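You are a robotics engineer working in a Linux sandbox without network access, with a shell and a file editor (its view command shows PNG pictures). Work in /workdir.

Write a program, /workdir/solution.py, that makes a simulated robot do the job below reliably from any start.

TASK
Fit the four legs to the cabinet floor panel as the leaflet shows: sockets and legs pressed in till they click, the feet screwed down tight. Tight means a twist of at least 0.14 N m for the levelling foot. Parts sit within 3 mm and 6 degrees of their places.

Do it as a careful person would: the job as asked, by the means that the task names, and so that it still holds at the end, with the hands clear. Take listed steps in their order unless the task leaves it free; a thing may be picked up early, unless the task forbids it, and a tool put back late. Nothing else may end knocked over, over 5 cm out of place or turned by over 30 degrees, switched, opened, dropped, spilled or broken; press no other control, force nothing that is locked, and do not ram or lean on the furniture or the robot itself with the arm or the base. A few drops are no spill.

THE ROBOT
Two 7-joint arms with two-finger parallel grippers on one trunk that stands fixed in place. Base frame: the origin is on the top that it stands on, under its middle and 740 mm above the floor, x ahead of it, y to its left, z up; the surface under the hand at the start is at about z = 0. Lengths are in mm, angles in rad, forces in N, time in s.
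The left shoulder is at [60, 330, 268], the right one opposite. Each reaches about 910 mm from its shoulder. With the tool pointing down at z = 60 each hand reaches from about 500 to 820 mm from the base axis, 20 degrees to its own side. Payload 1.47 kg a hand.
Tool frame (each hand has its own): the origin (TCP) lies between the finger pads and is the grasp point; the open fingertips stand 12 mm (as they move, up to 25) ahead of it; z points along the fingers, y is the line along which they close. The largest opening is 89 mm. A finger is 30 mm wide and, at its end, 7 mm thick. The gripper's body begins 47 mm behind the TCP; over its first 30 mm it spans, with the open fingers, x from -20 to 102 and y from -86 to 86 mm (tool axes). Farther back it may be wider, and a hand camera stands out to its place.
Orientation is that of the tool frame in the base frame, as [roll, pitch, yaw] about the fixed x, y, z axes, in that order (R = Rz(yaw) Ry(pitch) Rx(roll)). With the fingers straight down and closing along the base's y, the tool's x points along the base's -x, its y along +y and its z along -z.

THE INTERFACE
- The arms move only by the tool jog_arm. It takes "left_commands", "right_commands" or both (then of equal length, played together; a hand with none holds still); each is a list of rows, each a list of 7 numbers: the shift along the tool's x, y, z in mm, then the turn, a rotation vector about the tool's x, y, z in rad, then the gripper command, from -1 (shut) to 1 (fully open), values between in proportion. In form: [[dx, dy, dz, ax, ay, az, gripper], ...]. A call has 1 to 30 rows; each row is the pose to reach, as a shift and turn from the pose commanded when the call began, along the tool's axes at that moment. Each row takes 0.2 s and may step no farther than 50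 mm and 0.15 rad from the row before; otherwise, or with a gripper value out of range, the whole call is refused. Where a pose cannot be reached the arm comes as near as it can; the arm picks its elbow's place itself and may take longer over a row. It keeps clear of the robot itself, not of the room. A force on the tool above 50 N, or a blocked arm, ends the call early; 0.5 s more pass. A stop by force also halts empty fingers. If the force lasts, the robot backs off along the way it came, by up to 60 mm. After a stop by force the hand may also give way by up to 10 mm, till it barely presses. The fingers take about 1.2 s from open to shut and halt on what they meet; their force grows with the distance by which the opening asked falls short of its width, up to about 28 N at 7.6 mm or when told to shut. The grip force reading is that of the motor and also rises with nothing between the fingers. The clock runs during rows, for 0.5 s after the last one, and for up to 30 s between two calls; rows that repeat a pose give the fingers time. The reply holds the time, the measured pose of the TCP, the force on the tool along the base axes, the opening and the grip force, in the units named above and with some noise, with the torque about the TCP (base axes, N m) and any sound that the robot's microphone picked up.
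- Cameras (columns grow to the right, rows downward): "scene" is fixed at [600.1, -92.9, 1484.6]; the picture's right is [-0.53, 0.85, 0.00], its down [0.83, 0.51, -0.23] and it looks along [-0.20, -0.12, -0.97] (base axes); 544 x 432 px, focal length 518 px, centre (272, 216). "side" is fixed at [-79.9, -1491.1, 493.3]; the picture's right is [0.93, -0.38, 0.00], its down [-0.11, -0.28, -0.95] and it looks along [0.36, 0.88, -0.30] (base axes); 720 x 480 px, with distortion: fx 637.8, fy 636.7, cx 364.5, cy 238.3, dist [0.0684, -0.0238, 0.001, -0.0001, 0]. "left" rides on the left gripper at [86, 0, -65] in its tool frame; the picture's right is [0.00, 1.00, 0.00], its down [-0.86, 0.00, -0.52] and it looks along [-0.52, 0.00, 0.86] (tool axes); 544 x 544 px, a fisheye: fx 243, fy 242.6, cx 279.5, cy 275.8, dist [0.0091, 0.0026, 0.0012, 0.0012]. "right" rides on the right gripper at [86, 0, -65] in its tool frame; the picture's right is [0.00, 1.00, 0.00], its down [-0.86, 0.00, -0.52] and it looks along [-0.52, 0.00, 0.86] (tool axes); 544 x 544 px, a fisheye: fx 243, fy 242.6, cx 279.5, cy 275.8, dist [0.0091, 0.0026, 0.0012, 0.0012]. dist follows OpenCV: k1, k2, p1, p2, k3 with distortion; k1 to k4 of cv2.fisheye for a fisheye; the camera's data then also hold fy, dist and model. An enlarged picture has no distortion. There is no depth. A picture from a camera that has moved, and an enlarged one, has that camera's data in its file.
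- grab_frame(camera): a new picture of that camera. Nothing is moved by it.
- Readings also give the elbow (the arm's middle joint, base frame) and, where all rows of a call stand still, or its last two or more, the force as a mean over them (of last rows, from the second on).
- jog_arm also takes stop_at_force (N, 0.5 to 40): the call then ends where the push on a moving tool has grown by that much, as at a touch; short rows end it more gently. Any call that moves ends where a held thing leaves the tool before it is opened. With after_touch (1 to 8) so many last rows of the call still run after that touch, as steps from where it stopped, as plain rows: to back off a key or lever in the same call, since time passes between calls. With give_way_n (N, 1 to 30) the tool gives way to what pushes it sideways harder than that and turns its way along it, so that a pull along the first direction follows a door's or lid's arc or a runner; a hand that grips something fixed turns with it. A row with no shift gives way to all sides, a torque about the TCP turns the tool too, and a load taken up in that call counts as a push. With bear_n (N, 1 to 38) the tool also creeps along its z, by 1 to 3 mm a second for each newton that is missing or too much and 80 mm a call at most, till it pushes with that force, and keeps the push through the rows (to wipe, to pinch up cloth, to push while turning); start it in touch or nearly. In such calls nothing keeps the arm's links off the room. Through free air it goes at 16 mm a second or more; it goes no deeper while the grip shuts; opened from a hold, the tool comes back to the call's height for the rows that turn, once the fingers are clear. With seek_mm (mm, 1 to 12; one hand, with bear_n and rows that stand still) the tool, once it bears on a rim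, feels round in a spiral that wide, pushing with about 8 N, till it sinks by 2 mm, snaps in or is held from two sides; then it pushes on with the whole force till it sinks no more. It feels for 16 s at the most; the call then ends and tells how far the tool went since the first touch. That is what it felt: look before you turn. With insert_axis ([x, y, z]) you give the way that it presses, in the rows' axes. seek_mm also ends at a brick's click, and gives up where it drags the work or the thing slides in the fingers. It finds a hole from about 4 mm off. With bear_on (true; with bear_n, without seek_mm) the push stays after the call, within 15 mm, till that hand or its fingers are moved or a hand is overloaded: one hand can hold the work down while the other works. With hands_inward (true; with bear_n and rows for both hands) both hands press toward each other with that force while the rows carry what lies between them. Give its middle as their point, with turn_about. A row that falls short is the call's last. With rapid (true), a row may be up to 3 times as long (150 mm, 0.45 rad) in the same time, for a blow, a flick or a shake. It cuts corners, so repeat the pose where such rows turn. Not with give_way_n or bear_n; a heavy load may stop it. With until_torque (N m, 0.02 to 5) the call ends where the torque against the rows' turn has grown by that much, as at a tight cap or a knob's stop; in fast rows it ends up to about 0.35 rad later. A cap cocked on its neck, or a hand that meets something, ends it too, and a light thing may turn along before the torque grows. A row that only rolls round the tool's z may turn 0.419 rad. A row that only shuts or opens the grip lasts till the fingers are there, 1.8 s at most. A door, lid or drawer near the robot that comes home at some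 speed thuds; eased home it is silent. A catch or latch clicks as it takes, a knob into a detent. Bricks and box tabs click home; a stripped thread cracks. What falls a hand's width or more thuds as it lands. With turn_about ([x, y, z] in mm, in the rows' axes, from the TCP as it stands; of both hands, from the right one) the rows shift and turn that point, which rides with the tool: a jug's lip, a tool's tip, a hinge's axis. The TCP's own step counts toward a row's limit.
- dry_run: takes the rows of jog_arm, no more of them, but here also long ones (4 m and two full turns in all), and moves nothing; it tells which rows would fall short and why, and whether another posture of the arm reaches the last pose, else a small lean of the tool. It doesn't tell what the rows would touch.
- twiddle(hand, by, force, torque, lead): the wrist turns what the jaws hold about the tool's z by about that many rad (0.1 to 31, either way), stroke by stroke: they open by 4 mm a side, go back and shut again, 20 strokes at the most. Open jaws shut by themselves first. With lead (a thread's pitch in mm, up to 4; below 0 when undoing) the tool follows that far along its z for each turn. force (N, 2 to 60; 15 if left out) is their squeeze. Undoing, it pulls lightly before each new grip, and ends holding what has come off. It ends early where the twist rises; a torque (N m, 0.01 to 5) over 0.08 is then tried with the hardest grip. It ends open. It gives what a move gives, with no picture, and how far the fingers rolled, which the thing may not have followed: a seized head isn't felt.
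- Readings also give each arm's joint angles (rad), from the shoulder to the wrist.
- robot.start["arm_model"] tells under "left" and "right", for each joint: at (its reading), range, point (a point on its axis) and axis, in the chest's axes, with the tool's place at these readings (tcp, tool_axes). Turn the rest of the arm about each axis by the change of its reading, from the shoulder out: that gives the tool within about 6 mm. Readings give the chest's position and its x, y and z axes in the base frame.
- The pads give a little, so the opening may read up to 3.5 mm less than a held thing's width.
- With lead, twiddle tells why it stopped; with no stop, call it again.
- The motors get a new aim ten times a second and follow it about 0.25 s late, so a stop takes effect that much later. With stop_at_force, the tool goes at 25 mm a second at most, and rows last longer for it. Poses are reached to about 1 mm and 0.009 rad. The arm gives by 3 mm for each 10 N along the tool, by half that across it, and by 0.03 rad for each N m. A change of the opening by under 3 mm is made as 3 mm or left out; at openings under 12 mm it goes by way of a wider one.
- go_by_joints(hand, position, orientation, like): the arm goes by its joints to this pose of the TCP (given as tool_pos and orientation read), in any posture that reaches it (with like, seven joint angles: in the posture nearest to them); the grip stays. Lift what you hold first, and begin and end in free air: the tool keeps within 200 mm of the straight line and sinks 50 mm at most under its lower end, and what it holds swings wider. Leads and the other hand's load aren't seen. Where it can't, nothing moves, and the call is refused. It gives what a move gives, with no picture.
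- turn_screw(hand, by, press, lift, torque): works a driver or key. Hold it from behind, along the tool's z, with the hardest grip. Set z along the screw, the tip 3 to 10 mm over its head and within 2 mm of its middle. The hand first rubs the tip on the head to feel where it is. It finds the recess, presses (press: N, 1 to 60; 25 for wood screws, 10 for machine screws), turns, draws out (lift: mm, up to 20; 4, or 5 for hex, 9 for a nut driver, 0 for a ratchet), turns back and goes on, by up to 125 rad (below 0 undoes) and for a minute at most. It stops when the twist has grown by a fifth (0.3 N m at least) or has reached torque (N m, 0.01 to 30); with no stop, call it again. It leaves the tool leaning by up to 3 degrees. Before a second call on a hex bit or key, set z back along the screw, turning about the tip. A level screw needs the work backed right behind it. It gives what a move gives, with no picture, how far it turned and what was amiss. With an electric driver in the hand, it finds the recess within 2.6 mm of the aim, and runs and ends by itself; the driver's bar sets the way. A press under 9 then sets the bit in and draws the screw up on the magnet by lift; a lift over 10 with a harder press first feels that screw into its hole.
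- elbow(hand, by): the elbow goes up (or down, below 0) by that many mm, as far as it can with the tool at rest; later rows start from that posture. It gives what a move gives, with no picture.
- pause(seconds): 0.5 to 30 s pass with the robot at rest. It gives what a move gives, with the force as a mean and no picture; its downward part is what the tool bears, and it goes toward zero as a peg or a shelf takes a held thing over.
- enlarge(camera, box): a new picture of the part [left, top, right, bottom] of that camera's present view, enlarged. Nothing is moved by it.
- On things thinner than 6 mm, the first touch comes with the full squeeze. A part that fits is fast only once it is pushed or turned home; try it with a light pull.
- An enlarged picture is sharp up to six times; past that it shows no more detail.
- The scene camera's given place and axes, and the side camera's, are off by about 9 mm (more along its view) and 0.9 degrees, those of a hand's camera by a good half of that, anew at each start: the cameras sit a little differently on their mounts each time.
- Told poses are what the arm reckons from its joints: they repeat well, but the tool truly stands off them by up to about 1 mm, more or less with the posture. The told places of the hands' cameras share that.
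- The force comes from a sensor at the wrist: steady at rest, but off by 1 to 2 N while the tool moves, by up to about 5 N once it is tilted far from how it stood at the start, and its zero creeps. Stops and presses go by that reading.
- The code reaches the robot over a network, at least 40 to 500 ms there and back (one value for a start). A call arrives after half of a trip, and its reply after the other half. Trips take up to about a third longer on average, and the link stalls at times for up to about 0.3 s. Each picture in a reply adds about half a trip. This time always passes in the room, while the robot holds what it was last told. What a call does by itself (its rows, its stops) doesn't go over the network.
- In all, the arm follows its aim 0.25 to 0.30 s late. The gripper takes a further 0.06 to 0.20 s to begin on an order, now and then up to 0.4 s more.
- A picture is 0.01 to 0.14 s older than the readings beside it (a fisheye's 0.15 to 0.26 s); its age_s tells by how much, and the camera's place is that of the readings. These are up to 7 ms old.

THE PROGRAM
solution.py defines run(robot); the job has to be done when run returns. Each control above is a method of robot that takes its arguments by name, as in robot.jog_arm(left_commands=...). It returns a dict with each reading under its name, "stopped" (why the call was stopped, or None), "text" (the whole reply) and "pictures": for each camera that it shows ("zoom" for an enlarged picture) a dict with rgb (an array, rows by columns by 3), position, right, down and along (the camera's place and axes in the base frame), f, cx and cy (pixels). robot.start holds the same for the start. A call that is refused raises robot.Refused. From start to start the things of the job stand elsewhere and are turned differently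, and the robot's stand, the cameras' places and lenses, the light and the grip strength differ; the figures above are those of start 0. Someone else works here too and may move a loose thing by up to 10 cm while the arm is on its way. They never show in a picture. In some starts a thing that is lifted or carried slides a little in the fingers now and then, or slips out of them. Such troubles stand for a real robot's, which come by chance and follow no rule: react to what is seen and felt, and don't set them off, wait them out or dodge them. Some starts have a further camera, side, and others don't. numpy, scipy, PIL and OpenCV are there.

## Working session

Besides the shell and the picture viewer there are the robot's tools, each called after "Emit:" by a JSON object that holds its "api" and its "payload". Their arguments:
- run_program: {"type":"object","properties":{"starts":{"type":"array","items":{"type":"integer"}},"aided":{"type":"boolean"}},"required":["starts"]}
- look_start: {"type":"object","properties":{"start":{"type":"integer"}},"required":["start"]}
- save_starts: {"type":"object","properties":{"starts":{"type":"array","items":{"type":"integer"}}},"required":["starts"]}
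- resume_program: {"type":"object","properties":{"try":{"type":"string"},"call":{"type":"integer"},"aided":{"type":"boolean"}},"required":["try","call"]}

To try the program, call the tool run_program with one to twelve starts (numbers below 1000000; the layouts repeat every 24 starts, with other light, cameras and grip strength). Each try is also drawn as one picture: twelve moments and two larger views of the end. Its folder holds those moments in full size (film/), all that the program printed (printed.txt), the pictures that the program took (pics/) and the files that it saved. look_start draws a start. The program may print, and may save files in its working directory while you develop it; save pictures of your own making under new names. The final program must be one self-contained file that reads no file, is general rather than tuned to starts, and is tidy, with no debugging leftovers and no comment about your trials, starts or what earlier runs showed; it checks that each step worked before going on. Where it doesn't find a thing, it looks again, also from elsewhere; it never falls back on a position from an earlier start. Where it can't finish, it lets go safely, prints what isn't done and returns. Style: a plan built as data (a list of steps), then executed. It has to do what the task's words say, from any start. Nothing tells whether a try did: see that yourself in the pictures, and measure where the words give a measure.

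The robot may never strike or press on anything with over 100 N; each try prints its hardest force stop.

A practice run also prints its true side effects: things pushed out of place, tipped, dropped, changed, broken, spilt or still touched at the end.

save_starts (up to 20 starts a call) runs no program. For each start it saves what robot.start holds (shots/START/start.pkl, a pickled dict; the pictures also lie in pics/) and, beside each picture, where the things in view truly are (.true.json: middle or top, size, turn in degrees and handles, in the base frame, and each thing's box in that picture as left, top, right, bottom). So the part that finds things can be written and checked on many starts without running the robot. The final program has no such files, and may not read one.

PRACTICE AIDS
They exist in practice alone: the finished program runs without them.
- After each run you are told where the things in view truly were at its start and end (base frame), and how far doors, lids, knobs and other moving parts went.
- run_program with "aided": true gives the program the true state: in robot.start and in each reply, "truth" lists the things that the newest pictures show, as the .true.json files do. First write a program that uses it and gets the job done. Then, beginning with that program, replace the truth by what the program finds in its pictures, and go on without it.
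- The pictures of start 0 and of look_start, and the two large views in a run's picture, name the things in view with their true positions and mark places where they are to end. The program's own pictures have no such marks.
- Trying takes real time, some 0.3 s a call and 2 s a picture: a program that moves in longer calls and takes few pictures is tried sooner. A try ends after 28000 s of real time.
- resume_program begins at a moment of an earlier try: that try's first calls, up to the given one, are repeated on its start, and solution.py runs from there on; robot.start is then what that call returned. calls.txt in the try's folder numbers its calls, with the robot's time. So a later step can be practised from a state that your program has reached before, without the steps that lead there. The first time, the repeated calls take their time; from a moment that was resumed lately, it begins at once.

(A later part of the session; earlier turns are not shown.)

```bash
cd /workdir && ls && wc -l src/*.py && cat src/10_model.py
```

```text
ba2.py
ba_test.py
build.py
cam.py
dg.py
edit.py
kin.py
lg.sh
m1.png
m2.png
m3.png
m4.png
maps.png
maps.py
meas.py
mm.py
montage.py
ov.py
ov2.py
p1.txt
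p2.txt
p3.txt
pics
replay.py
runs
shots
solution.py
src
src_ctx4
start0
stats1.py
t_dbg.py
t_hold.py
t_hold2.py
t_hole.py
t_kin.py
t_mast.py
t_parts.py
t_plan.py
t_rec.py
t_self.py
t_tmp.py
t_world.py
truth.py
util.py
worlds.pkl
   472 src/10_model.py
   376 src/20_vision.py
   156 src/30_parts.py
   476 src/40_plan.py
    84 src/50_rig.py
   547 src/60_job.py
    87 src/90_dev.py
  2198 total
"""Fit four sockets, four legs and four levelling feet to a cabinet floor panel.

The hand cameras find the bench, the leaflet, the panel and the parts, and are
calibrated on the panel. Arm moves are planned against that model. Lengths are
in mm, angles in rad; a pose is a 4 x 4 matrix in the base frame.
"""

import itertools
import re
from collections import namedtuple
from functools import lru_cache

import cv2
import numpy as np
from scipy import ndimage
from scipy.optimize import linear_sum_assignment
from scipy.spatial.transform import Rotation

# ---------------------------------------------------------------- the things

BENCH = (1400.0, 900.0)
LEAFLET = (420.0, 193.0, 265.0)
PANEL = (450.0, 264.0, 18.0)
HOLES = np.array([[175.0, 85, 18], [-175, 85, 18], [-175, -85, 18], [175, -85, 18]])
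HOLE_RADIUS = 10.0

# A part is a stack of cylinders (from, to, radius) along its own z, which
# points up once it is fitted.
SHAPES = {
    'socket': ((0, 12, 9.75), (12, 17, 29.0), (17, 44, 20.8)),
    'leg': ((0, 75.5, 16.3), (75.5, 101, 14.3), (101, 105, 13.0)),
    'foot': ((0, 28, 19.5), (28, 40, 28.5)),
}
CLUTTER = ((0, 70, 55.0),)      # room taken up by a thing that is no part of the job
# Elevations of that axis at which a part can rest; the usual one comes first.
RESTS = {
    'socket': np.radians([90, -90, -17.5, 58]),
    'leg': np.radians([0, 90, -90]),
    'foot': np.radians([90, -90, 17.8]),
}
# Held from its upper end, then from its lower end: the width between the pads
# and the place along the axis that the fingertips reach.
GRIPS = {
    'socket': ((42.0, 20.0), (58.0, 26.0)),
    'leg': ((32.5, 38.0), (32.5, 72.0)),
    'foot': ((57.0, 17.0), (39.0, 25.0)),
}
# Height of a part's lower end over the bench: at first touch, and when home.
ENTRY = {'socket': 18.0, 'leg': 50.0, 'foot': 128.0}
SEAT = {'socket': 6.0, 'leg': 23.0, 'foot': 101.0}
THREAD_START = 110.0
THREAD_PITCH = 3.0
TIGHT = 0.25

UP = np.array([0.0, 0.0, 1.0])


class Setback(Exception):
    """A step did not work out, and may be tried again."""


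# ------------------------------------------------------------------ geometry

def pose_of(position=(0, 0, 0), turn=(0, 0, 0)):
    """The pose with this position and this rotation vector."""
    pose = np.eye(4)
    pose[:3, :3] = cv2.Rodrigues(np.array(turn, float))[0]
    pose[:3, 3] = position
    return pose


def flat_pose(x, y, yaw):
    return pose_of((x, y, 0), (0, 0, yaw))


def inverse(pose):
    return np.linalg.inv(pose)


def apply(pose, points):
    return np.asarray(points, float) @ pose[:3, :3].T + pose[:3, 3]


def shifted(pose, shift):
    return pose_of(shift) @ pose


def turn_of(matrix):
    return Rotation.from_matrix(matrix[:3, :3]).as_rotvec()


def yaw_of(pose):
    """Heading of a pose whose y axis is level."""
    return np.arctan2(-pose[0, 1], pose[1, 1])


def length(vectors):
    return np.linalg.norm(vectors, axis=-1)


def axis_turns(axis, angles):
    """Rotation matrices about coordinate axis 0, 1 or 2."""
    i, j = (axis + 1) % 3, (axis + 2) % 3
    turns = np.zeros(np.shape(angles) + (3, 3))
    turns[..., axis, axis] = 1
    turns[..., i, i] = turns[..., j, j] = np.cos(angles)
    turns[..., j, i] = np.sin(angles)
    turns[..., i, j] = -turns[..., j, i]
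    return turns


def resting_pose(kind, rest, xy, yaw, floor):
    """Pose of a part that rests on a level surface with its middle over xy."""
    elevation = RESTS[kind][rest]
    low = min(end * np.sin(elevation) - radius * np.cos(elevation)
              for *ends, radius in SHAPES[kind] for end in ends)
    back = SHAPES[kind][-1][1] / 2 * np.cos(elevation)
    return flat_pose(*xy, yaw) @ pose_of((-back, 0, floor - low), (0, np.pi / 2 - elevation, 0))


class Part:
    """A loose part; distance is that from which it was seen, lengthened where it was seen poorly."""

    def __init__(self, kind, rest, pose, distance=0.0):
        self.kind, self.rest, self.pose, self.distance = kind, rest, pose, distance
        self.shape = SHAPES[kind]
        self.failures = 0

    @property
    def middle(self):
        return apply(self.pose, (0, 0, self.shape[-1][1] / 2))

    @property
    def standing(self):
        return abs(self.pose[2, 2]) > 0.99


# ----------------------------------------------------------------- the robot

HANDS = ('left', 'right')
OTHER = {'left': 'right', 'right': 'left'}
OPEN = 89.0
# The model is that of the right arm; the left arm is its mirror image.
MIRROR = {'left': np.array([1.0, -1, 1]), 'right': np.ones(3)}
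SHOULDER = np.array([60.0, -330, 268])
OFFSETS = np.array([[0, 0, 0], [0, 0, 0], [0, -293, 0], [52.5, 0, 0],
                    [77.5, -342.5, 0], [0, 0, 0], [76, 97, 0]])
TWISTS = axis_turns(0, np.array([0, -1, 1, 1, 1, 1, -1]) * np.pi / 2)
SENSE = np.array([1, 1, 1, -1, 1, 1, 1])
ZERO = np.array([0, 0, 0, np.pi, 0, 0, 0])
TOOL_LENGTH = 149.8
CAMERA = pose_of((86, 0, -65), (0, -0.5427, 0)) @ flat_pose(0, 0, np.pi / 2)
LOWER = np.array([-3.054, -2.025, -3.054, -0.052, -3.054, -1.658, -3.054])
UPPER = np.array([3.054, 2.059, 3.054, 3.159, 3.054, 3.107, 3.054])

# Capsules (link, end, end, radius) around the links.
LINKS = (
    (0, (0, 0, -110), (0, 0, 0), 52), (0, (0, 0, 0), (0, 45, 0), 52),
    (1, (0, 0, 85), (0, -115, 85), 52), (1, (0, -120, 85), (0, -120, 0), 50),
    (1, (0, -120, 0), (0, -210, 0), 47),
    (2, (0, 0, -90), (52, 0, 0), 48), (2, (52, 0, 0), (52, -30, 0), 45),
    (3, (0, 0, 70), (77, -60, 70), 44), (3, (77, -70, 70), (77, -70, 0), 42),
    (3, (77, -70, 0), (77, -170, 0), 41),
    (4, (0, 0, -170), (0, 60, -70), 35), (4, (0, 62, -70), (0, 62, 0), 38),
    (5, (0, 0, -30), (0, 0, 10), 42), (5, (0, 0, 10), (76, -15, 0), 42),
    (5, (76, -20, 0), (76, 70, 0), 42),
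    (6, (0, 0, -30), (0, 0, 20), 42),
)
# Cylinders (end, end, radius) of the camera mast and of the right arm's base.
MAST = (
    ((0, 0, 0), (0, 0, 58), 50), ((0, 0, 58), (0, 0, 90), 33),
    ((-90, -15, 96), (70, -15, 96), 14), ((-90, 15, 96), (70, 15, 96), 14),
    ((-88, 0, 84), (-88, 0, 125), 34), ((-8, 0, 105), (-175, 0, 720), 22),
    ((-175, 0, 700), (-175, 0, 870), 24), ((-130, -75, 820), (-130, 75, 820), 60),
)
BASE = (
    ((60, -330, 0), (60, -330, 14), 64), ((60, -330, 0), (60, -330, 170), 50),
    ((60, -330, 40), (-35, -330, 40), 32),
)
OWN_BERTH = 13.0    # the robot will not come nearer to its own arms


def shoulder(hand):
    return SHOULDER * MIRROR[hand]


def mirrored(hand, pose):
    flip = np.append(MIRROR[hand], 1)
    return pose * flip * flip[:, None]


def link_frames(joints):
    """Axes and origins of the seven links and the tool, for any batch of postures."""
    spins = axis_turns(2, np.asarray(joints) * SENSE + ZERO)
    axes, origin = np.eye(3), np.zeros(spins.shape[:-3] + (3,)) + SHOULDER
    all_axes, origins = [], []
    for i in range(7):
        origin = origin + axes @ OFFSETS[i]
        axes = axes @ TWISTS[i] @ spins[..., i, :, :]
        all_axes.append(axes)
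        origins.append(origin)
    return (np.stack(all_axes + [axes], -3),
            np.stack(origins + [origin + TOOL_LENGTH * axes[..., 2]], -2))


def tool_pose(hand, joints):
    axes, origins = link_frames(joints)
    pose = np.eye(4)
    pose[:3, :3], pose[:3, 3] = axes[7], origins[7]
    return mirrored(hand, pose)


def jacobian(axes, origins):
    """Tool speed for each joint's; shifts are in units of 300 mm."""
    spin = axes[..., :7, :, 2] * SENSE[:, None]
    shift = np.cross(spin, origins[..., 7:, :] - origins[..., :7, :]) / 300
    return np.swapaxes(np.concatenate([shift, spin], -1), -1, -2)


def postures(hand, pose, spare=0.08):
    """Postures that reach a pose, solved in closed form for many last joint angles."""
    pose = mirrored(hand, pose)
    t7 = np.arange(-2.96, 2.97, 0.08)
    wrist = pose[:3, :3] @ axis_turns(2, -t7) @ TWISTS[6].T
    span = pose[:3, 3] - TOOL_LENGTH * pose[:3, 2] - wrist @ OFFSETS[6] - SHOULDER
    upper, crank, knee, fore = -OFFSETS[2, 1], OFFSETS[3, 0], OFFSETS[4, 0], -OFFSETS[4, 1]
    m, n = crank * knee - upper * fore, crank * fore + upper * knee
    found = []
    with np.errstate(invalid='ignore', divide='ignore'):
        excess = (span ** 2).sum(1) - upper ** 2 - crank ** 2 - knee ** 2 - fore ** 2
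        t4 = np.arctan2(n, m) - np.arccos(excess / 2 / np.hypot(m, n))
        c, s = np.cos(t4)[:, None], np.sin(t4)[:, None]
        a, b = crank + knee * c + fore * s, upper + knee * s - fore * c
        dx, dy = (span * wrist[..., 0]).sum(1), (span * wrist[..., 1]).sum(1)
        for bend in (1, -1):
            t6 = np.arctan2(dx, dy) + bend * np.arccos((a * s - b * c)[:, 0] / np.hypot(dx, dy))
            z5 = wrist[..., 0] * np.sin(t6)[:, None] + wrist[..., 1] * np.cos(t6)[:, None]
            x3 = (c * span + b * z5) / (a * c + b * s)
            z3 = (s * span - a * z5) / (a * c + b * s)
            y3 = np.cross(z3, x3)
            t5 = np.arctan2((wrist[..., 2] * (c * x3 + s * z3)).sum(1), (wrist[..., 2] * y3).sum(1))
            t6 = (t6 + np.pi) % (2 * np.pi) - np.pi
            for k in (1, -1):
                t1, t2 = np.arctan2(k * z3[:, 1], k * z3[:, 0]), k * np.arccos(z3[:, 2])
                t3 = np.arctan2(k * y3[:, 2], -k * x3[:, 2])
                found.append((np.stack([t1, t2, t3, t4, t5, t6, t7], 1) - ZERO) * SENSE)
    found = np.concatenate(found)
    return found[((found > LOWER + spare) & (found < UPPER - spare)).all(1)]


def follow(hand, joints, goal, steps=4):
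    """Postures along the straight line to a pose with the least joint motion, or None."""
    start = mirrored(hand, tool_pose(hand, joints))
    goal = mirrored(hand, goal)
    turn = turn_of(goal[:3, :3] @ start[:3, :3].T)
    way = [np.asarray(joints, float)]
    for share in np.arange(1, steps + 1) / steps:
        position = start[:3, 3] + share * (goal[:3, 3] - start[:3, 3])
        facing = pose_of(turn=turn * share)[:3, :3] @ start[:3, :3]
        joints = way[-1]
        for _ in range(6):
            axes, origins = link_frames(joints)
            error = np.append((position - origins[7]) / 300, np.cross(axes[7].T, facing.T).sum(0) / 2)
            if length(error) < 1e-3:
                break
            rates = jacobian(axes, origins)
            joints = joints + rates.T @ np.linalg.solve(rates @ rates.T + 1e-4 * np.eye(6), error)
        else:
            return None
        if (joints < LOWER + 0.03).any() or (joints > UPPER - 0.03).any():
            return None
        way.append(joints)
    return np.array(way)


def beads(start, end, radius):
    """Spheres (x, y, z, radius) that fill a capsule."""
    count = 1 + int(np.ceil(length(np.subtract(end, start)) / radius))
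    return np.c_[np.linspace(start, end, count), np.full(count, radius)]


def fingertip(opening):
    """How far the fingertips stand ahead of the TCP."""
    return np.interp(opening, (33, 42, 58, 75, 89), (24.5, 23.5, 21.5, 17.5, 12))


@lru_cache(maxsize=None)
def hand_spheres(opening):
    """Spheres that fill the gripper and its camera, in the tool frame."""
    tip, pad = fingertip(opening), opening / 2
    knuckle = (0, np.interp(opening, (0, 33, 58, 89), (42, 57, 67, 77)),
               np.interp(opening, (0, 33, 58, 89), (-42, -48, -55, -68)))
    half = np.concatenate([
        beads((-12, pad + 4, tip - 4), (12, pad + 4, tip - 4), 4.5)[::2],
        *(beads((-9, pad + 7, tip - back), (9, pad + 7, tip - back), 7.5)[::3] for back in (12, 23, 34)),
        beads((0, pad + 12, tip - 45), knuckle, 12), beads(knuckle, (0, 45, -82), 12)[1:],
        [(x, y, -60, 16) for x in (-10, 10) for y in (12, 36)], [(0, 24, -90, 32), (0, 10, -120, 39)]])
    middle = [(-40, 0, -100, 23), (91, 0, -77, 22), (68, 0, -99, 11), (48, 0, -112, 11)]
    return np.concatenate([half, half * (1, -1, 1, 1), middle])


def part_spheres(shape, pose):
    """Spheres that fill a part."""
    spheres = []
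    for low, high, radius in shape:
        size = min(radius, max((high - low) / 2, 6))
        if size > 0.6 * radius:
            inset = min(radius, (high - low) / 2)
            spheres += list(beads((0, 0, low + inset), (0, 0, high - inset), radius))
        else:
            spheres += [((radius - size) * np.cos(a), (radius - size) * np.sin(a), (low + high) / 2, size)
                        for a in np.arange(10) * np.pi / 5]
    spheres = np.array(spheres, float)
    return np.c_[apply(pose, spheres[:, :3]), spheres[:, 3]]


class Body:
    """Spheres that fill one arm, its hand and the load in it."""

    def __init__(self, hand, opening=OPEN, load=None):
        groups = [(link, beads(*capsule)) for link, *capsule in LINKS]
        groups.append((7, hand_spheres(round(opening))))
        if load is not None:
            groups.append((7, load))
        self.hand, self.loaded = hand, load is not None
        self.link = np.concatenate([np.full(len(spheres), link) for link, spheres in groups])
        spheres = np.concatenate([spheres for _, spheres in groups])
        self.local, self.radius = spheres[:, :3], spheres[:, 3]

    def centres(self, joints):
        axes, origins = link_frames(joints)
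        return MIRROR[self.hand] * np.concatenate(
            [self.local[self.link == i] @ np.swapaxes(axes[..., i, :, :], -1, -2) + origins[..., i, None, :]
             for i in range(8)], -2)

    def spheres(self, joints):
        return np.c_[self.centres(joints), self.radius]

    def own_gap(self, centres):
        """The least gap between the two halves of the arm."""
        gaps = []
        for far, near in ((self.link >= 5, self.link <= 2), (self.link == 4, self.link <= 1)):
            a, b = centres[:, far], centres[:, near]
            square = (a * a).sum(2)[:, :, None] + (b * b).sum(2)[:, None] - 2 * a @ np.swapaxes(b, 1, 2)
            gaps.append((np.sqrt(np.abs(square)) - self.radius[far, None] - self.radius[near]).min((1, 2)))
        return np.minimum(*gaps)

    def gaps(self, solids, joints):
        """For each posture, the least gap around the arm and that around the hand."""
        centres = self.centres(joints)
        moving = self.link > 0
        gaps = solids.distance(centres[:, moving]) - self.radius[moving]
        in_hand = self.link[moving] == 7
        return np.minimum(gaps[:, ~in_hand].min(1), self.own_gap(centres) - OWN_BERTH), gaps[:, in_hand].min(1)


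# ----------------------------------------------------------------- the scene

def planes(pose, rows):
    """A convex solid as six planes (normal, offset), given in the frame of a pose."""
    rows = np.array(list(rows) + [rows[0]] * (6 - len(rows)), float)
    rows /= length(rows[:, :3])[:, None]
    normals = rows[:, :3] @ pose[:3, :3].T
    return np.c_[normals, rows[:, 3] + normals @ pose[:3, 3]]


def cylinders_of(shape, pose):
    return [(apply(pose, (0, 0, low)), apply(pose, (0, 0, high)), radius) for low, high, radius in shape]


def fixed_cylinders(mast_berth=0.0, base_berth=0.0):
    return ([(start, end, radius + mast_berth) for start, end, radius in MAST]
            + [(MIRROR[hand] * start, MIRROR[hand] * end, radius + base_berth)
               for hand in HANDS for start, end, radius in BASE])


class Solids:
    """Convex solids, cylinders and spheres to keep clear of."""

    def __init__(self, convex, cylinders, spheres):
        self.planes = np.concatenate(convex).astype(np.float32)
        starts, ends, radii = (np.array(column, np.float32) for column in zip(*cylinders))
        self.middles, self.radii = (starts + ends) / 2, radii
        self.halves = length(ends - starts) / 2
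        self.axes = (ends - starts) / (2 * self.halves[:, None])
        self.spheres = spheres.astype(np.float32)

    def distance(self, points, reach=120.0):
        """Distance of each point from the nearest solid; exact only within reach."""
        shape = points.shape[:-1]
        points = points.reshape(-1, 3).astype(np.float32)
        low, high = points.min(0) - reach, points.max(0) + reach
        sides = self.planes[:, :3] @ points.T - self.planes[:, 3:]
        least = sides.reshape(-1, 6, len(points)).max(1).min(0)

        def squares(centres):
            return np.abs((centres * centres).sum(1)[:, None] + (points * points).sum(1) - 2 * centres @ points.T)

        size = (self.halves + self.radii)[:, None]
        near = ((self.middles + size > low) & (self.middles - size < high)).all(1)
        if near.any():
            along = self.axes[near] @ points.T - (self.axes[near] * self.middles[near]).sum(1)[:, None]
            out = np.sqrt(np.abs(squares(self.middles[near]) - along ** 2)) - self.radii[near, None]
            over = np.abs(along) - self.halves[near, None]
            gaps = np.where((out > 0) & (over > 0), np.sqrt(out * out + over * over), np.maximum(out, over))
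            least = np.minimum(least, gaps.min(0))
        near = ((self.spheres[:, :3] > low - 50) & (self.spheres[:, :3] < high + 50)).all(1)
        if near.any():
            gaps = np.sqrt(squares(self.spheres[near, :3])) - self.spheres[near, 3:]
            least = np.minimum(least, gaps.min(0))
        return least.reshape(shape)


class Scene:
    """What is known of the room. The y axes of bench and leaflet point to the wall."""

    def __init__(self):
        self.bench = self.leaflet = self.panel = None
        self.loose = []
        self.clutter = []
        self.fitted = [[] for _ in HOLES]

    def hole_pose(self, hole, height=0.0):
        return self.panel @ pose_of((*HOLES[hole, :2], height))

    def stack(self, hole):
        """The shape of what stands out of a hole."""
        return tuple((max(low + SEAT[kind], PANEL[2]), high + SEAT[kind], radius)
                     for kind in self.fitted[hole] for low, high, radius in SHAPES[kind]
                     if high + SEAT[kind] > PANEL[2])

    def inset(self, thing, size, points):
        """How far points lie inside the outline of the bench or the panel."""
        local = apply(inverse(thing), points)[..., :2]
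        return (np.array(size[:2]) / 2 - np.abs(local)).min(-1)

    def floor(self, point):
        return PANEL[2] if self.inset(self.panel, PANEL, point) > 0 else 0.0

    def leaflet_corners(self):
        width, depth, height = LEAFLET
        return apply(self.leaflet, [(side * width / 2, y, z) for side in (-1, 1)
                                    for y, z in ((-depth / 2, 0), (depth / 2, 0), (30, height))])

    def solids(self, spheres=np.zeros((0, 4)), skip_part=None, skip_hole=None):
        end, wall = BENCH[0] / 2, BENCH[1] / 2
        width, depth, height = LEAFLET
        convex = [
            planes(np.eye(4), [(0, 0, 1, 0)]),
            planes(self.bench, [(0, -1, 0, 25 - wall)]),
            # The shelf on the wall, with its brackets.
            planes(self.bench, [(0, -1, 0, 300 - wall), (0, -0.72, -1, -0.72 * wall - 520)]),
            # Whatever stands beyond the ends of the bench.
            planes(self.bench, [(-1, 0, 0, -end - 200), (0, 0, 1, 520)]),
            planes(self.bench, [(1, 0, 0, -end - 200), (0, 0, 1, 520)]),
            planes(self.leaflet, [(1, 0, 0, width / 2 + 12), (-1, 0, 0, width / 2 + 12), (0, 0, 1, height + 10),
                                  (0, -1, 0.46, depth / 2 + 12), (0, 1, 0, depth / 2 + 12)]),
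            planes(self.panel, [(1, 0, 0, PANEL[0] / 2), (-1, 0, 0, PANEL[0] / 2), (0, 1, 0, PANEL[1] / 2),
                                (0, -1, 0, PANEL[1] / 2), (0, 0, 1, PANEL[2])]),
        ]
        cylinders = fixed_cylinders(4, OWN_BERTH)
        for xy in self.clutter:
            cylinders += cylinders_of(CLUTTER, flat_pose(*xy, 0))
        for part in self.loose:
            if part is not skip_part:
                cylinders += cylinders_of(part.shape, part.pose)
        for hole in range(len(HOLES)):
            if hole != skip_hole:
                cylinders += cylinders_of(self.stack(hole), self.hole_pose(hole))
        return Solids(convex, cylinders, spheres)
```

```bash
cd /workdir && cat src/40_plan.py
```

```text
# ------------------------------------------------------------------ planning

PAD = 16.0          # half the width of a finger pad
HOVER = 100.0       # the hand comes straight down from this far above its work
STROKE = 2.0        # the longest turn of the hand with one grip on a foot
GRIP_ANGLES = np.radians(np.arange(-165, 181, 15))
SPINS = np.radians(np.arange(0, 360, 15))
LEVERS = np.array([800, 750, 500, 500, 260, 260, 130])
# A search for a way: the gap to keep, the tool's greatest height, whether loads stay over the bench, the tries.
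Effort = namedtuple('Effort', 'margin ceiling over_bench samples')
EFFORTS = (Effort(28, 450, True, 60), Effort(18, 520, True, 400), Effort(14, 1200, False, 900),
           Effort(9, 1200, False, 900))
# A place to work: the tool's pose there, the way back from it, and the postures at both ends of that.
Station = namedtuple('Station', 'cost pose back low high')
# A way to hold a part: its pose in the tool frame, and the width between the pads.
Grasp = namedtuple('Grasp', 'angle pose width')
# A way to move a part; spot is its pose at a stop on the way, or None for the hole. With no grasp, it is rolled.
Transfer = namedtuple('Transfer', 'cost hand part grasp opening pick place spot')


def grasp_of(part, angle):
    """Pads across the part's axis; at angle 0 the fingers point along it, from its upper end."""
    sine, cosine = np.sin(angle), np.cos(angle)
    from_below = cosine < -0.3
    width, stop = GRIPS[part.kind][int(from_below)]
    tip = fingertip(width)
    overlap = 12.5 if part.kind == 'leg' and not part.standing else PAD
    axis = np.array([sine, 0, -cosine])
    across = np.array([cosine * (1 if angle >= 0 else -1), 0, abs(sine)])
    along = (PAD if from_below else -PAD) * abs(sine) - tip * cosine - stop
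    origin = across * (PAD * abs(cosine) + tip * abs(sine) - overlap) + axis * along
    return Grasp(angle, pose_of(origin, (0, np.pi - angle, 0)), width)


def tool_poses(pose, grasp, skews=(0,)):
    """Poses of the tool that hold a part at this pose, with the pads upright."""
    spins = SPINS if abs(pose[2, 2]) > 0.99 else (0, np.pi)
    poses = [pose @ flat_pose(0, 0, spin) @ inverse(grasp.pose) for spin in spins]
    return [shifted(flat_pose(0, 0, skew) @ shifted(tool, -tool[:3, 3]), tool[:3, 3])
            for tool in poses if tool[2, 2] < 0.02 for skew in skews]


def folded(swing, last_joint=0.0):
    """A posture with the hand drawn in and pointing down."""
    return np.array([swing, -0.8, 0, 2.45, 0, 1.49, last_joint])


def hemmed(hand, points):
    """From 0 to 1: how far an arm has to swing past the mast, or round behind itself, to come to these points."""
    way = points * MIRROR[hand] - SHOULDER
    return np.clip((np.abs(np.arctan2(way[..., 1], way[..., 0]) + 0.45) - 1.85) / 0.3, 0, 1)


def strain(joints):
    """How awkward postures are: near a limit, twisted or short of freedom."""
    spare = np.minimum(joints - LOWER, UPPER - joints)
    rates = jacobian(*link_frames(joints))
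    freedom = np.sqrt(np.abs(np.linalg.det(rates @ np.swapaxes(rates, -1, -2))))
    return (np.exp(-spare / 0.2).sum(-1) + 0.15 * joints[..., 2] ** 2 + 0.1 * joints[..., 4] ** 2
            + 0.6 * np.maximum(-joints[..., 5], 0) + np.maximum(np.abs(joints[..., 0]) - 2, 0)
            + 0.08 / (freedom + 0.03))


class Planner:
    """Finds grasps, viewpoints and ways for one arm while the other stays parked."""

    def __init__(self, scene, rig):
        self.scene, self.rig = scene, rig
        self.random = np.random.default_rng(1)
        self.parking = {hand: rig.joints(hand) for hand in HANDS}
        self.barred = {hand: [] for hand in HANDS}      # postures to which no way was found
        self.trails = {hand: [] for hand in HANDS}

    def solids(self, hand, parked=True, **skip):
        other = OTHER[hand]
        joints = self.parking[other] if parked else self.rig.joints(other)
        spheres = Body(other).spheres(joints)
        return self.scene.solids(spheres + (0, 0, 0, 8), **skip)

    @staticmethod
    def hand_gaps(poses, backs, openings, solids):
        """For each pose, the dozen least gaps around the hand there and on its way back."""
        spheres = np.concatenate([hand_spheres(round(opening)) for opening in openings])
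        points = np.array([apply(pose, spheres[:, :3]) for pose in poses])
        lifts = np.linspace(0, 1, 5 if np.any(backs) else 1)[:, None, None, None] * np.array(backs)[:, None]
        return np.sort((solids.distance(points + lifts) - spheres[:, 3]).min(0), 1)[:, :12]

    def rise_to_turn(self, hand):
        """How far a hand should rise to be turned once round, or None if there is no room for that."""
        joints, solids = self.rig.joints(hand), self.solids(hand, parked=False)
        tool = tool_pose(hand, joints)
        for height in (350, 320, 290):
            rise = max(height - tool[2, 3], 0)
            way = follow(hand, joints, shifted(tool, rise * UP))
            if way is not None:
                turned = np.tile(way[-1], (len(SPINS), 1))
                turned[:, 6] = SPINS - np.pi
                if np.minimum(*Body(hand).gaps(solids, turned)).min() > 12:
                    return rise
        return None

    def choose_parking(self):
        """For each arm a folded posture far from the work; where the room has none, it keeps its first one."""
        solids = self.scene.solids()
        for hand in HANDS:
            joints = np.array([folded(swing) for swing in np.arange(0.6, -2.3, -0.1)])
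            body = Body(hand)
            gap = np.minimum.accumulate(np.minimum(*body.gaps(solids, joints)))
            tips = body.centres(joints)[:, -1]
            room = np.minimum(length(tips - shoulder(OTHER[hand])), 850) + np.minimum(
                length((tips - self.scene.panel[:3, 3])[:, :2]), 450)
            if gap[0] > 10:
                self.parking[hand] = joints[np.argmax(room + 12 * np.minimum(gap, 45))]

    def station(self, hand, poses, openings, solids, rise=HOVER, slant=False, least_gap=1.5):
        """The easiest of these tool poses that the hand can come to, straight down or along its fingers; or None."""
        poses = [pose for pose in poses
                 if length(pose[:3, 3] - TOOL_LENGTH * pose[:3, 2] - shoulder(hand)) < 772]
        if not poses:
            return None
        backs = np.array([rise * (-1.3 * pose[:3, 2] if slant else UP) for pose in poses])
        gaps = self.hand_gaps(poses, backs, openings, solids)
        options = []
        for pose, back, gap in zip(poses, backs, gaps):
            joints = postures(hand, pose) if gap[0] > least_gap else []
            if len(joints):
                costs = strain(joints) + 0.03 * np.abs(joints - self.rig.joints(hand)).sum(1)
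                costs += np.exp(-gap / 8).mean() + 1.5 * hemmed(hand, pose[:3, 3])
                for barred in self.barred[hand]:
                    miss = inverse(tool_pose(hand, barred)) @ shifted(pose, back)
                    same_pose = length(miss[:3, 3]) < 60 and length(turn_of(miss)) < 0.45
                    costs += 3 * ((np.abs(joints - barred)[:, :6].max(1) < 0.7) | same_pose)
                options += [(costs[i], pose, back, joints[i]) for i in np.argsort(costs)[:60]]
        options.sort(key=lambda option: option[0])
        body, best = Body(hand, max(openings)), None
        for first in range(0, min(len(options), 480), 40):
            batch = options[first:first + 40]
            if best and batch[0][0] > best.cost:
                break
            gaps = body.gaps(solids, np.array([option[3] for option in batch]))[0]
            costs = np.array([option[0] for option in batch]) + np.exp(-np.maximum(gaps, 0) / 25)
            for i in [i for i in np.argsort(costs) if gaps[i] > 9][:6]:
                if best and costs[i] > best.cost:
                    break
                _, pose, back, joints = batch[i]
                way = follow(hand, joints, shifted(pose, back), 3)
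                if way is not None and body.gaps(solids, way)[0].min() > 9:
                    best = Station(costs[i], pose, back, joints, way[-1])
        return best

    def pick_station(self, hand, part, grasp, skews=(0,)):
        """Where to take a part with this grasp, and how far to open for it."""
        solids = self.solids(hand, skip_part=part)
        poses = tool_poses(part.pose, grasp, skews)
        for play, slant, cost in ((10, False, 0), (4.5, False, 0.6), (6, True, 1)) if skews == (0,) else ((25, False, 0),):
            opening = min(grasp.width + 2 * play, OPEN)
            pick = self.station(hand, poses, (grasp.width, opening), solids, slant=slant)
            if pick:
                return pick._replace(cost=pick.cost + cost), opening
        return None, None

    def hole_station(self, hand, kind, hole, grasp):
        """Where to hold a part home in a hole. A foot needs room for the hand to turn."""
        solids = self.solids(hand, skip_hole=hole)
        poses = tool_poses(self.scene.hole_pose(hole, SEAT[kind]), grasp)
        openings, rise = (grasp.width, grasp.width + 16), ENTRY[kind] - SEAT[kind] + 55
        place = self.station(hand, poses, openings, solids, rise)
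        if not place or kind != 'foot':
            return place
        sectors = (self.station(hand, sector, openings, solids, rise) for sector in np.array_split(poses, 4))
        options = []
        for place in filter(None, itertools.chain([place], sectors)):
            stroke = self.stroke(hand, hole, place.low)[1]
            if stroke > 0.55:
                options.append(place._replace(cost=place.cost + STROKE - stroke))
            if stroke > 0.8 * STROKE:
                break
        return min(options, key=lambda option: option.cost, default=None)

    def stroke(self, hand, hole, joints):
        """The last joint's angle at which a screwing stroke can begin, and how long that stroke can be."""
        sense = MIRROR[hand][1]
        rolls = np.arange(-30, 31) / 10
        turned = np.tile(joints, (len(rolls), 1))
        turned[:, 6] = rolls * sense
        gaps = np.minimum(*Body(hand, 72).gaps(self.solids(hand, skip_hole=hole), turned))
        now = np.argmin(np.abs(turned[:, 6] - joints[6]))
        runs = ndimage.label(gaps > min(13, gaps[now] - 1))[0]
        clear = rolls[(runs == runs[now]) & (np.abs(rolls) < 2.25)]
        if len(clear) == 0:
            return joints[6], 0.0
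        stroke = min(clear[-1] - clear[0], STROKE)
        return sense * np.clip(rolls[now] - stroke / 2, clear[0], clear[-1] - stroke), stroke

    def direct(self, part, hole, places, hands=HANDS):
        """The best way to fit a part without putting it down, or None; places caches stations."""
        best = None
        for hand, angle in itertools.product(hands, sorted(GRIP_ANGLES, key=lambda a: awkward(part.kind, a))):
            cost = awkward(part.kind, angle)
            grasp = grasp_of(part, angle)
            if cost > (best.cost - 1.0 if best else 9) or not tool_poses(part.pose, grasp):
                continue
            key = (hand, angle, part.standing)
            if key not in places:
                places[key] = self.hole_station(hand, part.kind, hole, grasp)
            if not places[key] or (best and cost + places[key].cost > best.cost - 0.3):
                continue
            pick, opening = self.pick_station(hand, part, grasp)
            if pick and (not best or cost + pick.cost + places[key].cost < best.cost):
                best = Transfer(cost + pick.cost + places[key].cost, hand, part, grasp, opening, pick, places[key], None)
        return best

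    def spots(self, part, hands):
        """Free places to put a part down, the handiest for these hands first."""
        scene = self.scene
        points = at_height(GRID[::3, ::3].reshape(-1, 2), 0)
        inset = scene.inset(scene.panel, PANEL, points)
        points[inset > 0, 2] = PANEL[2]
        points = points[(scene.inset(scene.bench, BENCH, points) > 130) & (np.abs(inset) > 75)]
        room = scene.solids(skip_part=part).distance(points + 100 * UP)
        others = [other.middle for other in scene.loose if other is not part] + list(apply(scene.panel, HOLES))
        apart = length(points[:, None, :2] - np.array(others)[:, :2]).min(1)
        costs = sum(((length((points - shoulder(hand))[:, :2]) - 420) / 200) ** 2 + 4 * hemmed(hand, points)
                    for hand in hands)
        costs = costs + 3 * np.exp((90 - apart) / 40) + length(points - part.middle) / 1500
        chosen = []
        for i in np.argsort(costs):
            if room[i] > 85 and apart[i] > 95 and all(length(points[i] - point) > 120 for point in chosen):
                chosen.append(points[i])
                if len(chosen) == 3:
                    break
        return chosen

    def put_station(self, hand, part, grasp, spot):
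        return self.station(hand, tool_poses(spot, grasp), (grasp.width, min(grasp.width + 16, OPEN)),
                            self.solids(hand, skip_part=part))

    def resting_options(self, kind, rest, point):
        standing = abs(np.sin(RESTS[kind][rest])) > 0.99
        return [resting_pose(kind, rest, point[:2], yaw, point[2]) for yaw in ([0] if standing else SPINS[::3])]

    def refuge(self, hand, part, grasp):
        """The best station to be rid of a load: on a free spot, or where it came from; or None."""
        spots = [spot for point in self.spots(part, [hand]) for rest in {0, part.rest}
                 for spot in self.resting_options(part.kind, rest, point)]
        places = [(self.put_station(hand, part, grasp, spot), spot) for spot in spots + [part.pose]]
        return min(((place.cost + 2 * (spot is part.pose) - spot[2, 2], place) for place, spot in places if place),
                   key=lambda option: option[0], default=(0, None))[1]

    def by_stop(self, part, hole, places):
        """The best way to move a part to where it can be taken anew, or None."""
        picks = []
        for skews in ((0,), (-0.35, 0.35), (-0.7, 0.7))[:1 if part.standing else 3]:
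            for hand, angle in itertools.product(HANDS, GRIP_ANGLES):
                grasp = grasp_of(part, angle)
                pick, opening = self.pick_station(hand, part, grasp, skews)
                if pick:
                    picks.append((pick.cost + (1 + pick.pose[2, 2]), hand, grasp, opening, pick))
            if picks:
                break
        picks.sort(key=lambda option: option[0])
        finishers = [hand for (hand, *_), place in places.items() if place]
        finisher = min(finishers or HANDS, key=lambda hand: length(self.scene.hole_pose(hole)[:3, 3] - shoulder(hand)))
        # A part that cannot be set upright in one go is first laid on its side.
        for rest in (0, 2) if part.kind != 'leg' else (0, 1):
            best = None
            for cost, hand, grasp, opening, pick in picks:
                if best and cost > best.cost - 2:
                    break
                for point in self.spots(part, (hand, finisher)):
                    for spot in self.resting_options(part.kind, rest, point):
                        place = self.put_station(hand, part, grasp, spot)
                        if not place or (best and cost + place.cost > best.cost - 1):
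                            continue
                        onward = self.onward(part, Part(part.kind, rest, spot), hole, places)
                        if onward < np.inf and (not best or cost + place.cost + onward < best.cost):
                            best = Transfer(cost + place.cost + onward, hand, part, grasp, opening, pick, place, spot)
                    if best:
                        break
            if best:
                return best
        return None

    def by_rolling(self, part):
        """A way to lay the edges of the fingers on a lying leg that is too far off to be gripped, or None."""
        if part.kind != 'leg' or part.standing:
            return None
        width, along = GRIPS['leg'][0]
        point = apply(part.pose, along * UP)
        hand = min(HANDS, key=lambda hand: length(point - shoulder(hand)))
        outward = point - shoulder(hand)
        heading = np.arctan2(outward[1], outward[0])
        for overhang in (35, 25, 15, 8):
            poses = [pose_of(point, (0, 0, heading + skew)) @ pose_of(turn=(0, np.pi - tilt, 0))
                     @ pose_of((-PAD - width / 2, 0, overhang - fingertip(width)), (0, 0, np.pi))
                     for tilt in np.radians([58, 62, 66, 70]) for skew in (-0.1, 0, 0.1)]
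            pick = self.station(hand, poses, (width,), self.solids(hand, skip_part=part))
            if pick:
                return Transfer(pick.cost, hand, part, None, width, pick, None, None)
        return None

    def onward(self, part, moved, hole, places):
        """The cost of fitting a part once it has been moved."""
        loose = self.scene.loose
        self.scene.loose = [other for other in loose if other is not part]
        transfer = self.direct(moved, hole, places)
        self.scene.loose = loose
        return transfer.cost if transfer else 20 if (part.rest, moved.rest) == (1, 2) else np.inf

    def transfer(self, kind, hole):
        """How to bring the most suitable loose part of a kind to a hole, or nearer to it."""
        scene = self.scene
        parts = [part for part in scene.loose if part.kind == kind]
        if not parts:
            raise Setback(f'no {kind} is to be seen')
        holes = [other for other in range(len(HOLES)) if kind not in scene.fitted[other]]

        def effort(part, other):
            ends = np.array([part.middle, scene.hole_pose(other)[:3, 3]])
            return length(ends[0] - ends[1]) / 1000 + min(
                (((length((ends - shoulder(hand))[:, :2]) - 420) / 250) ** 4).sum() for hand in HANDS)

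        efforts = np.array([[effort(part, other) for other in holes] for part in parts])
        ranks = efforts[:, holes.index(hole)].argsort().argsort() + 1.0
        for row, column in zip(*linear_sum_assignment(efforts)):
            ranks[row] *= holes[column] != hole
        ranks += [2.5 * part.failures + 12 * (part.distance > SIGHT) for part in parts]
        parts = [parts[i] for i in np.argsort(ranks)]
        places, found = {}, []
        for way, part in ((self.direct, parts[0]), (self.by_stop, parts[0]),
                          *itertools.product((self.direct, self.by_stop), parts[1:])):
            found += filter(None, [way(part, hole, places)])
            if found and (found[-1].cost < 4 or way == self.by_stop):
                break
        found = found or [transfer for transfer in map(self.by_rolling, parts) if transfer]
        if not found:
            raise Setback(f'no {kind} can be brought to hole {hole + 1}')
        return min(found, key=lambda transfer: transfer.cost)

    def viewpoint(self, hand, target, heights, headings=SPINS[::2]):
        """A station from which the hand's camera has a point in the clear part of its picture."""
        solids = self.solids(hand)
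        mast = Solids([planes(np.eye(4), [(0, 0, 1, -1e3)])], fixed_cylinders(), np.zeros((0, 4)))
        for berth, pitches in itertools.product((40, 0), ((0.0, -0.35), (0.35,), (0.7,))):
            poses = []
            for height, heading, pitch in itertools.product(heights, headings, pitches):
                tool = pose_of((0, 0, height), (0, 0, heading)) @ pose_of(turn=(0, np.pi - pitch, 0))
                camera = tool @ CAMERA
                ray = camera[:3, :3] @ (0, -0.25, 1)
                eye = target - ray * (target[2] - camera[2, 3]) / ray[2]
                if mast.distance(np.linspace(eye, target + 25 * ray, 12)).min() > berth:
                    poses.append(shifted(tool, eye - camera[:3, 3]))
            station = self.station(hand, poses, (OPEN,), solids, rise=0, least_gap=25)
            if station:
                return station
        return None

    def way(self, body, ends, solids, efforts, trail=()):
        """Postures that lead clear of everything from one end to the other, or None."""
        hand = body.hand
        # Ways that rise or fold the arm first are tried first; then ever wider ones, at random.
        vias = [follow(hand, joints, shifted(tool_pose(hand, joints), rise * UP), 3)
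                for rise in (80, 170) for joints in ends]
        vias = [way[-1] for way in vias if way is not None]
        vias += [folded(np.arctan2(y, x), joints[6])
                 for joints, (x, y, _) in zip(ends, link_frames(ends)[1][:, 7] - SHOULDER)]
        for effort in efforts:
            share = self.random.random((effort.samples, 1))
            spread = np.linspace(0.25, 1.2, effort.samples)[:, None]
            samples = ends[0] * share + ends[1] * (1 - share) + spread * self.random.normal(size=(effort.samples, 7))
            samples[:, 1:2] -= spread / 2
            space = FreeSpace(self.scene, body, solids, ends, effort)
            way = space.join([*vias, *np.clip(samples, LOWER + 0.15, UPPER - 0.15)], trail)
            if way:
                return way
        return None

    def is_handy(self, hand, goal):
        """Whether a roomy way leads from the parking posture to this one."""
        return bool(self.way(Body(hand), np.array([self.parking[hand], goal]), self.solids(hand), EFFORTS[:1]))

    def route(self, body, goal):
        """The way from the present posture to the goal; out of a tight place, it may go back the way it came."""
        hand = body.hand
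        way = self.way(body, np.array([self.rig.joints(hand), goal]), self.solids(hand, parked=False), EFFORTS,
                       self.trails[hand][:-13:-1])
        if not way:
            self.barred[hand].append(goal)
            raise Setback(f'the {hand} arm finds no clear way')
        self.trails[hand] += way
        return way


class FreeSpace:
    """The postures that an arm may pass on its way between two ends."""

    def __init__(self, scene, body, solids, ends, effort):
        self.scene, self.body, self.solids, self.ends, self.effort = scene, body, solids, ends, effort
        self.end_gaps = self.clearance(ends)

    def clearance(self, joints):
        scene, tips = self.scene, link_frames(joints)[1][:, 7] * MIRROR[self.body.hand]
        gaps = [*self.body.gaps(self.solids, joints), tips[:, 2] - 70, 30 + (self.effort.ceiling - tips[:, 2]) / 2]
        if self.body.loaded and self.effort.over_bench:
            # What slips out has to land where it can be taken up again.
            gaps += [scene.inset(scene.bench, BENCH, tips) / 3, 20 - scene.inset(scene.leaflet, LEAFLET, tips) / 3]
        return np.minimum.reduce(gaps)

    def advance(self, start, goal):
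        """The clear postures on the straight way, and whether they reach its end."""
        way = np.linspace(start, goal, int(np.abs(goal - start) @ LEVERS / 45) + 2)
        # The way may be as tight as its ends are, but only near them.
        need = (self.end_gaps - 3 + np.abs(way[:, None] - self.ends) @ LEVERS / 60).min(1).clip(max=self.effort.margin)
        for first in range(1, len(way), 16):
            tight = self.clearance(way[first:first + 16]) < need[first:first + 16]
            if tight.any():
                return way[:first + np.argmax(tight)], False
        return way, True

    def join(self, samples, trail):
        """Grow a tree from either end toward the samples till they meet; returns the way, or None."""
        if self.advance(*self.ends)[1]:
            return list(self.ends)
        trees = [[[end]] for end in self.ends]
        for posture in trail:
            if not self.advance(trees[0][-1][-1], posture)[1]:
                break
            trees[0].append(trees[0][-1] + [posture])
        for number, target in enumerate(samples):
            for tree in trees if number % 2 == 0 else trees[::-1]:
                branch = tree[np.argmin(np.abs(np.array([branch[-1] for branch in tree]) - target) @ LEVERS)]
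                way, reached = self.advance(branch[-1], target)
                target = way[-1 if reached else len(way) * 3 // 4]
                if reached or len(way) > 2:
                    tree.append(branch + [target])
                else:
                    break
            else:
                if reached:
                    return self.shorten(trees[0][-1] + trees[1][-1][-2::-1])
        return None

    def shorten(self, route):
        for parts in (1, 3, 3, 1):
            points = [route[0]] + [point for a, b in zip(route, route[1:]) for point in np.linspace(a, b, parts + 1)[1:]]
            route, at = [points[0]], 0
            while at < len(points) - 1:
                at = next((i for i in range(len(points) - 1, at + 1, -1) if self.advance(points[at], points[i])[1]), at + 1)
                route.append(points[at])
            route.reverse()
        return route


def awkward(kind, angle):
    """How unsuited a grip angle is for putting a part home."""
    if kind == 'foot':
        return 0 if abs(angle) < 0.01 else np.inf
    if abs(angle) > 1.6:
        return np.inf
    if kind == 'socket':
        return 1.5 * abs(angle)
    # With the camera on its upper side, a leg hides its socket.
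    return abs(abs(angle) - 0.85) * (1.2 if abs(angle) > 0.85 else 0.3) + 0.6 * (angle > 0)


def pieces(hand, start, goal):
    """Stops on a straight way through joint space, so close that the tool moves nearly straight between them."""
    tips = link_frames(np.linspace(start, goal, 9))[1][:, 7]
    bow = length(tips - np.linspace(tips[0], tips[-1], 9)).max()
    sag = min(tips[0, 2], tips[-1, 2]) - tips[:, 2].min()
    if bow < 130 and sag < 30 and (np.abs(goal - start) < (1.3, 1.3, 1.0, 1.3, 1.3, 1.3, 2.8)).all():
        return [goal]
    middle = (start + goal) / 2
    return pieces(hand, start, middle) + pieces(hand, middle, goal)
```

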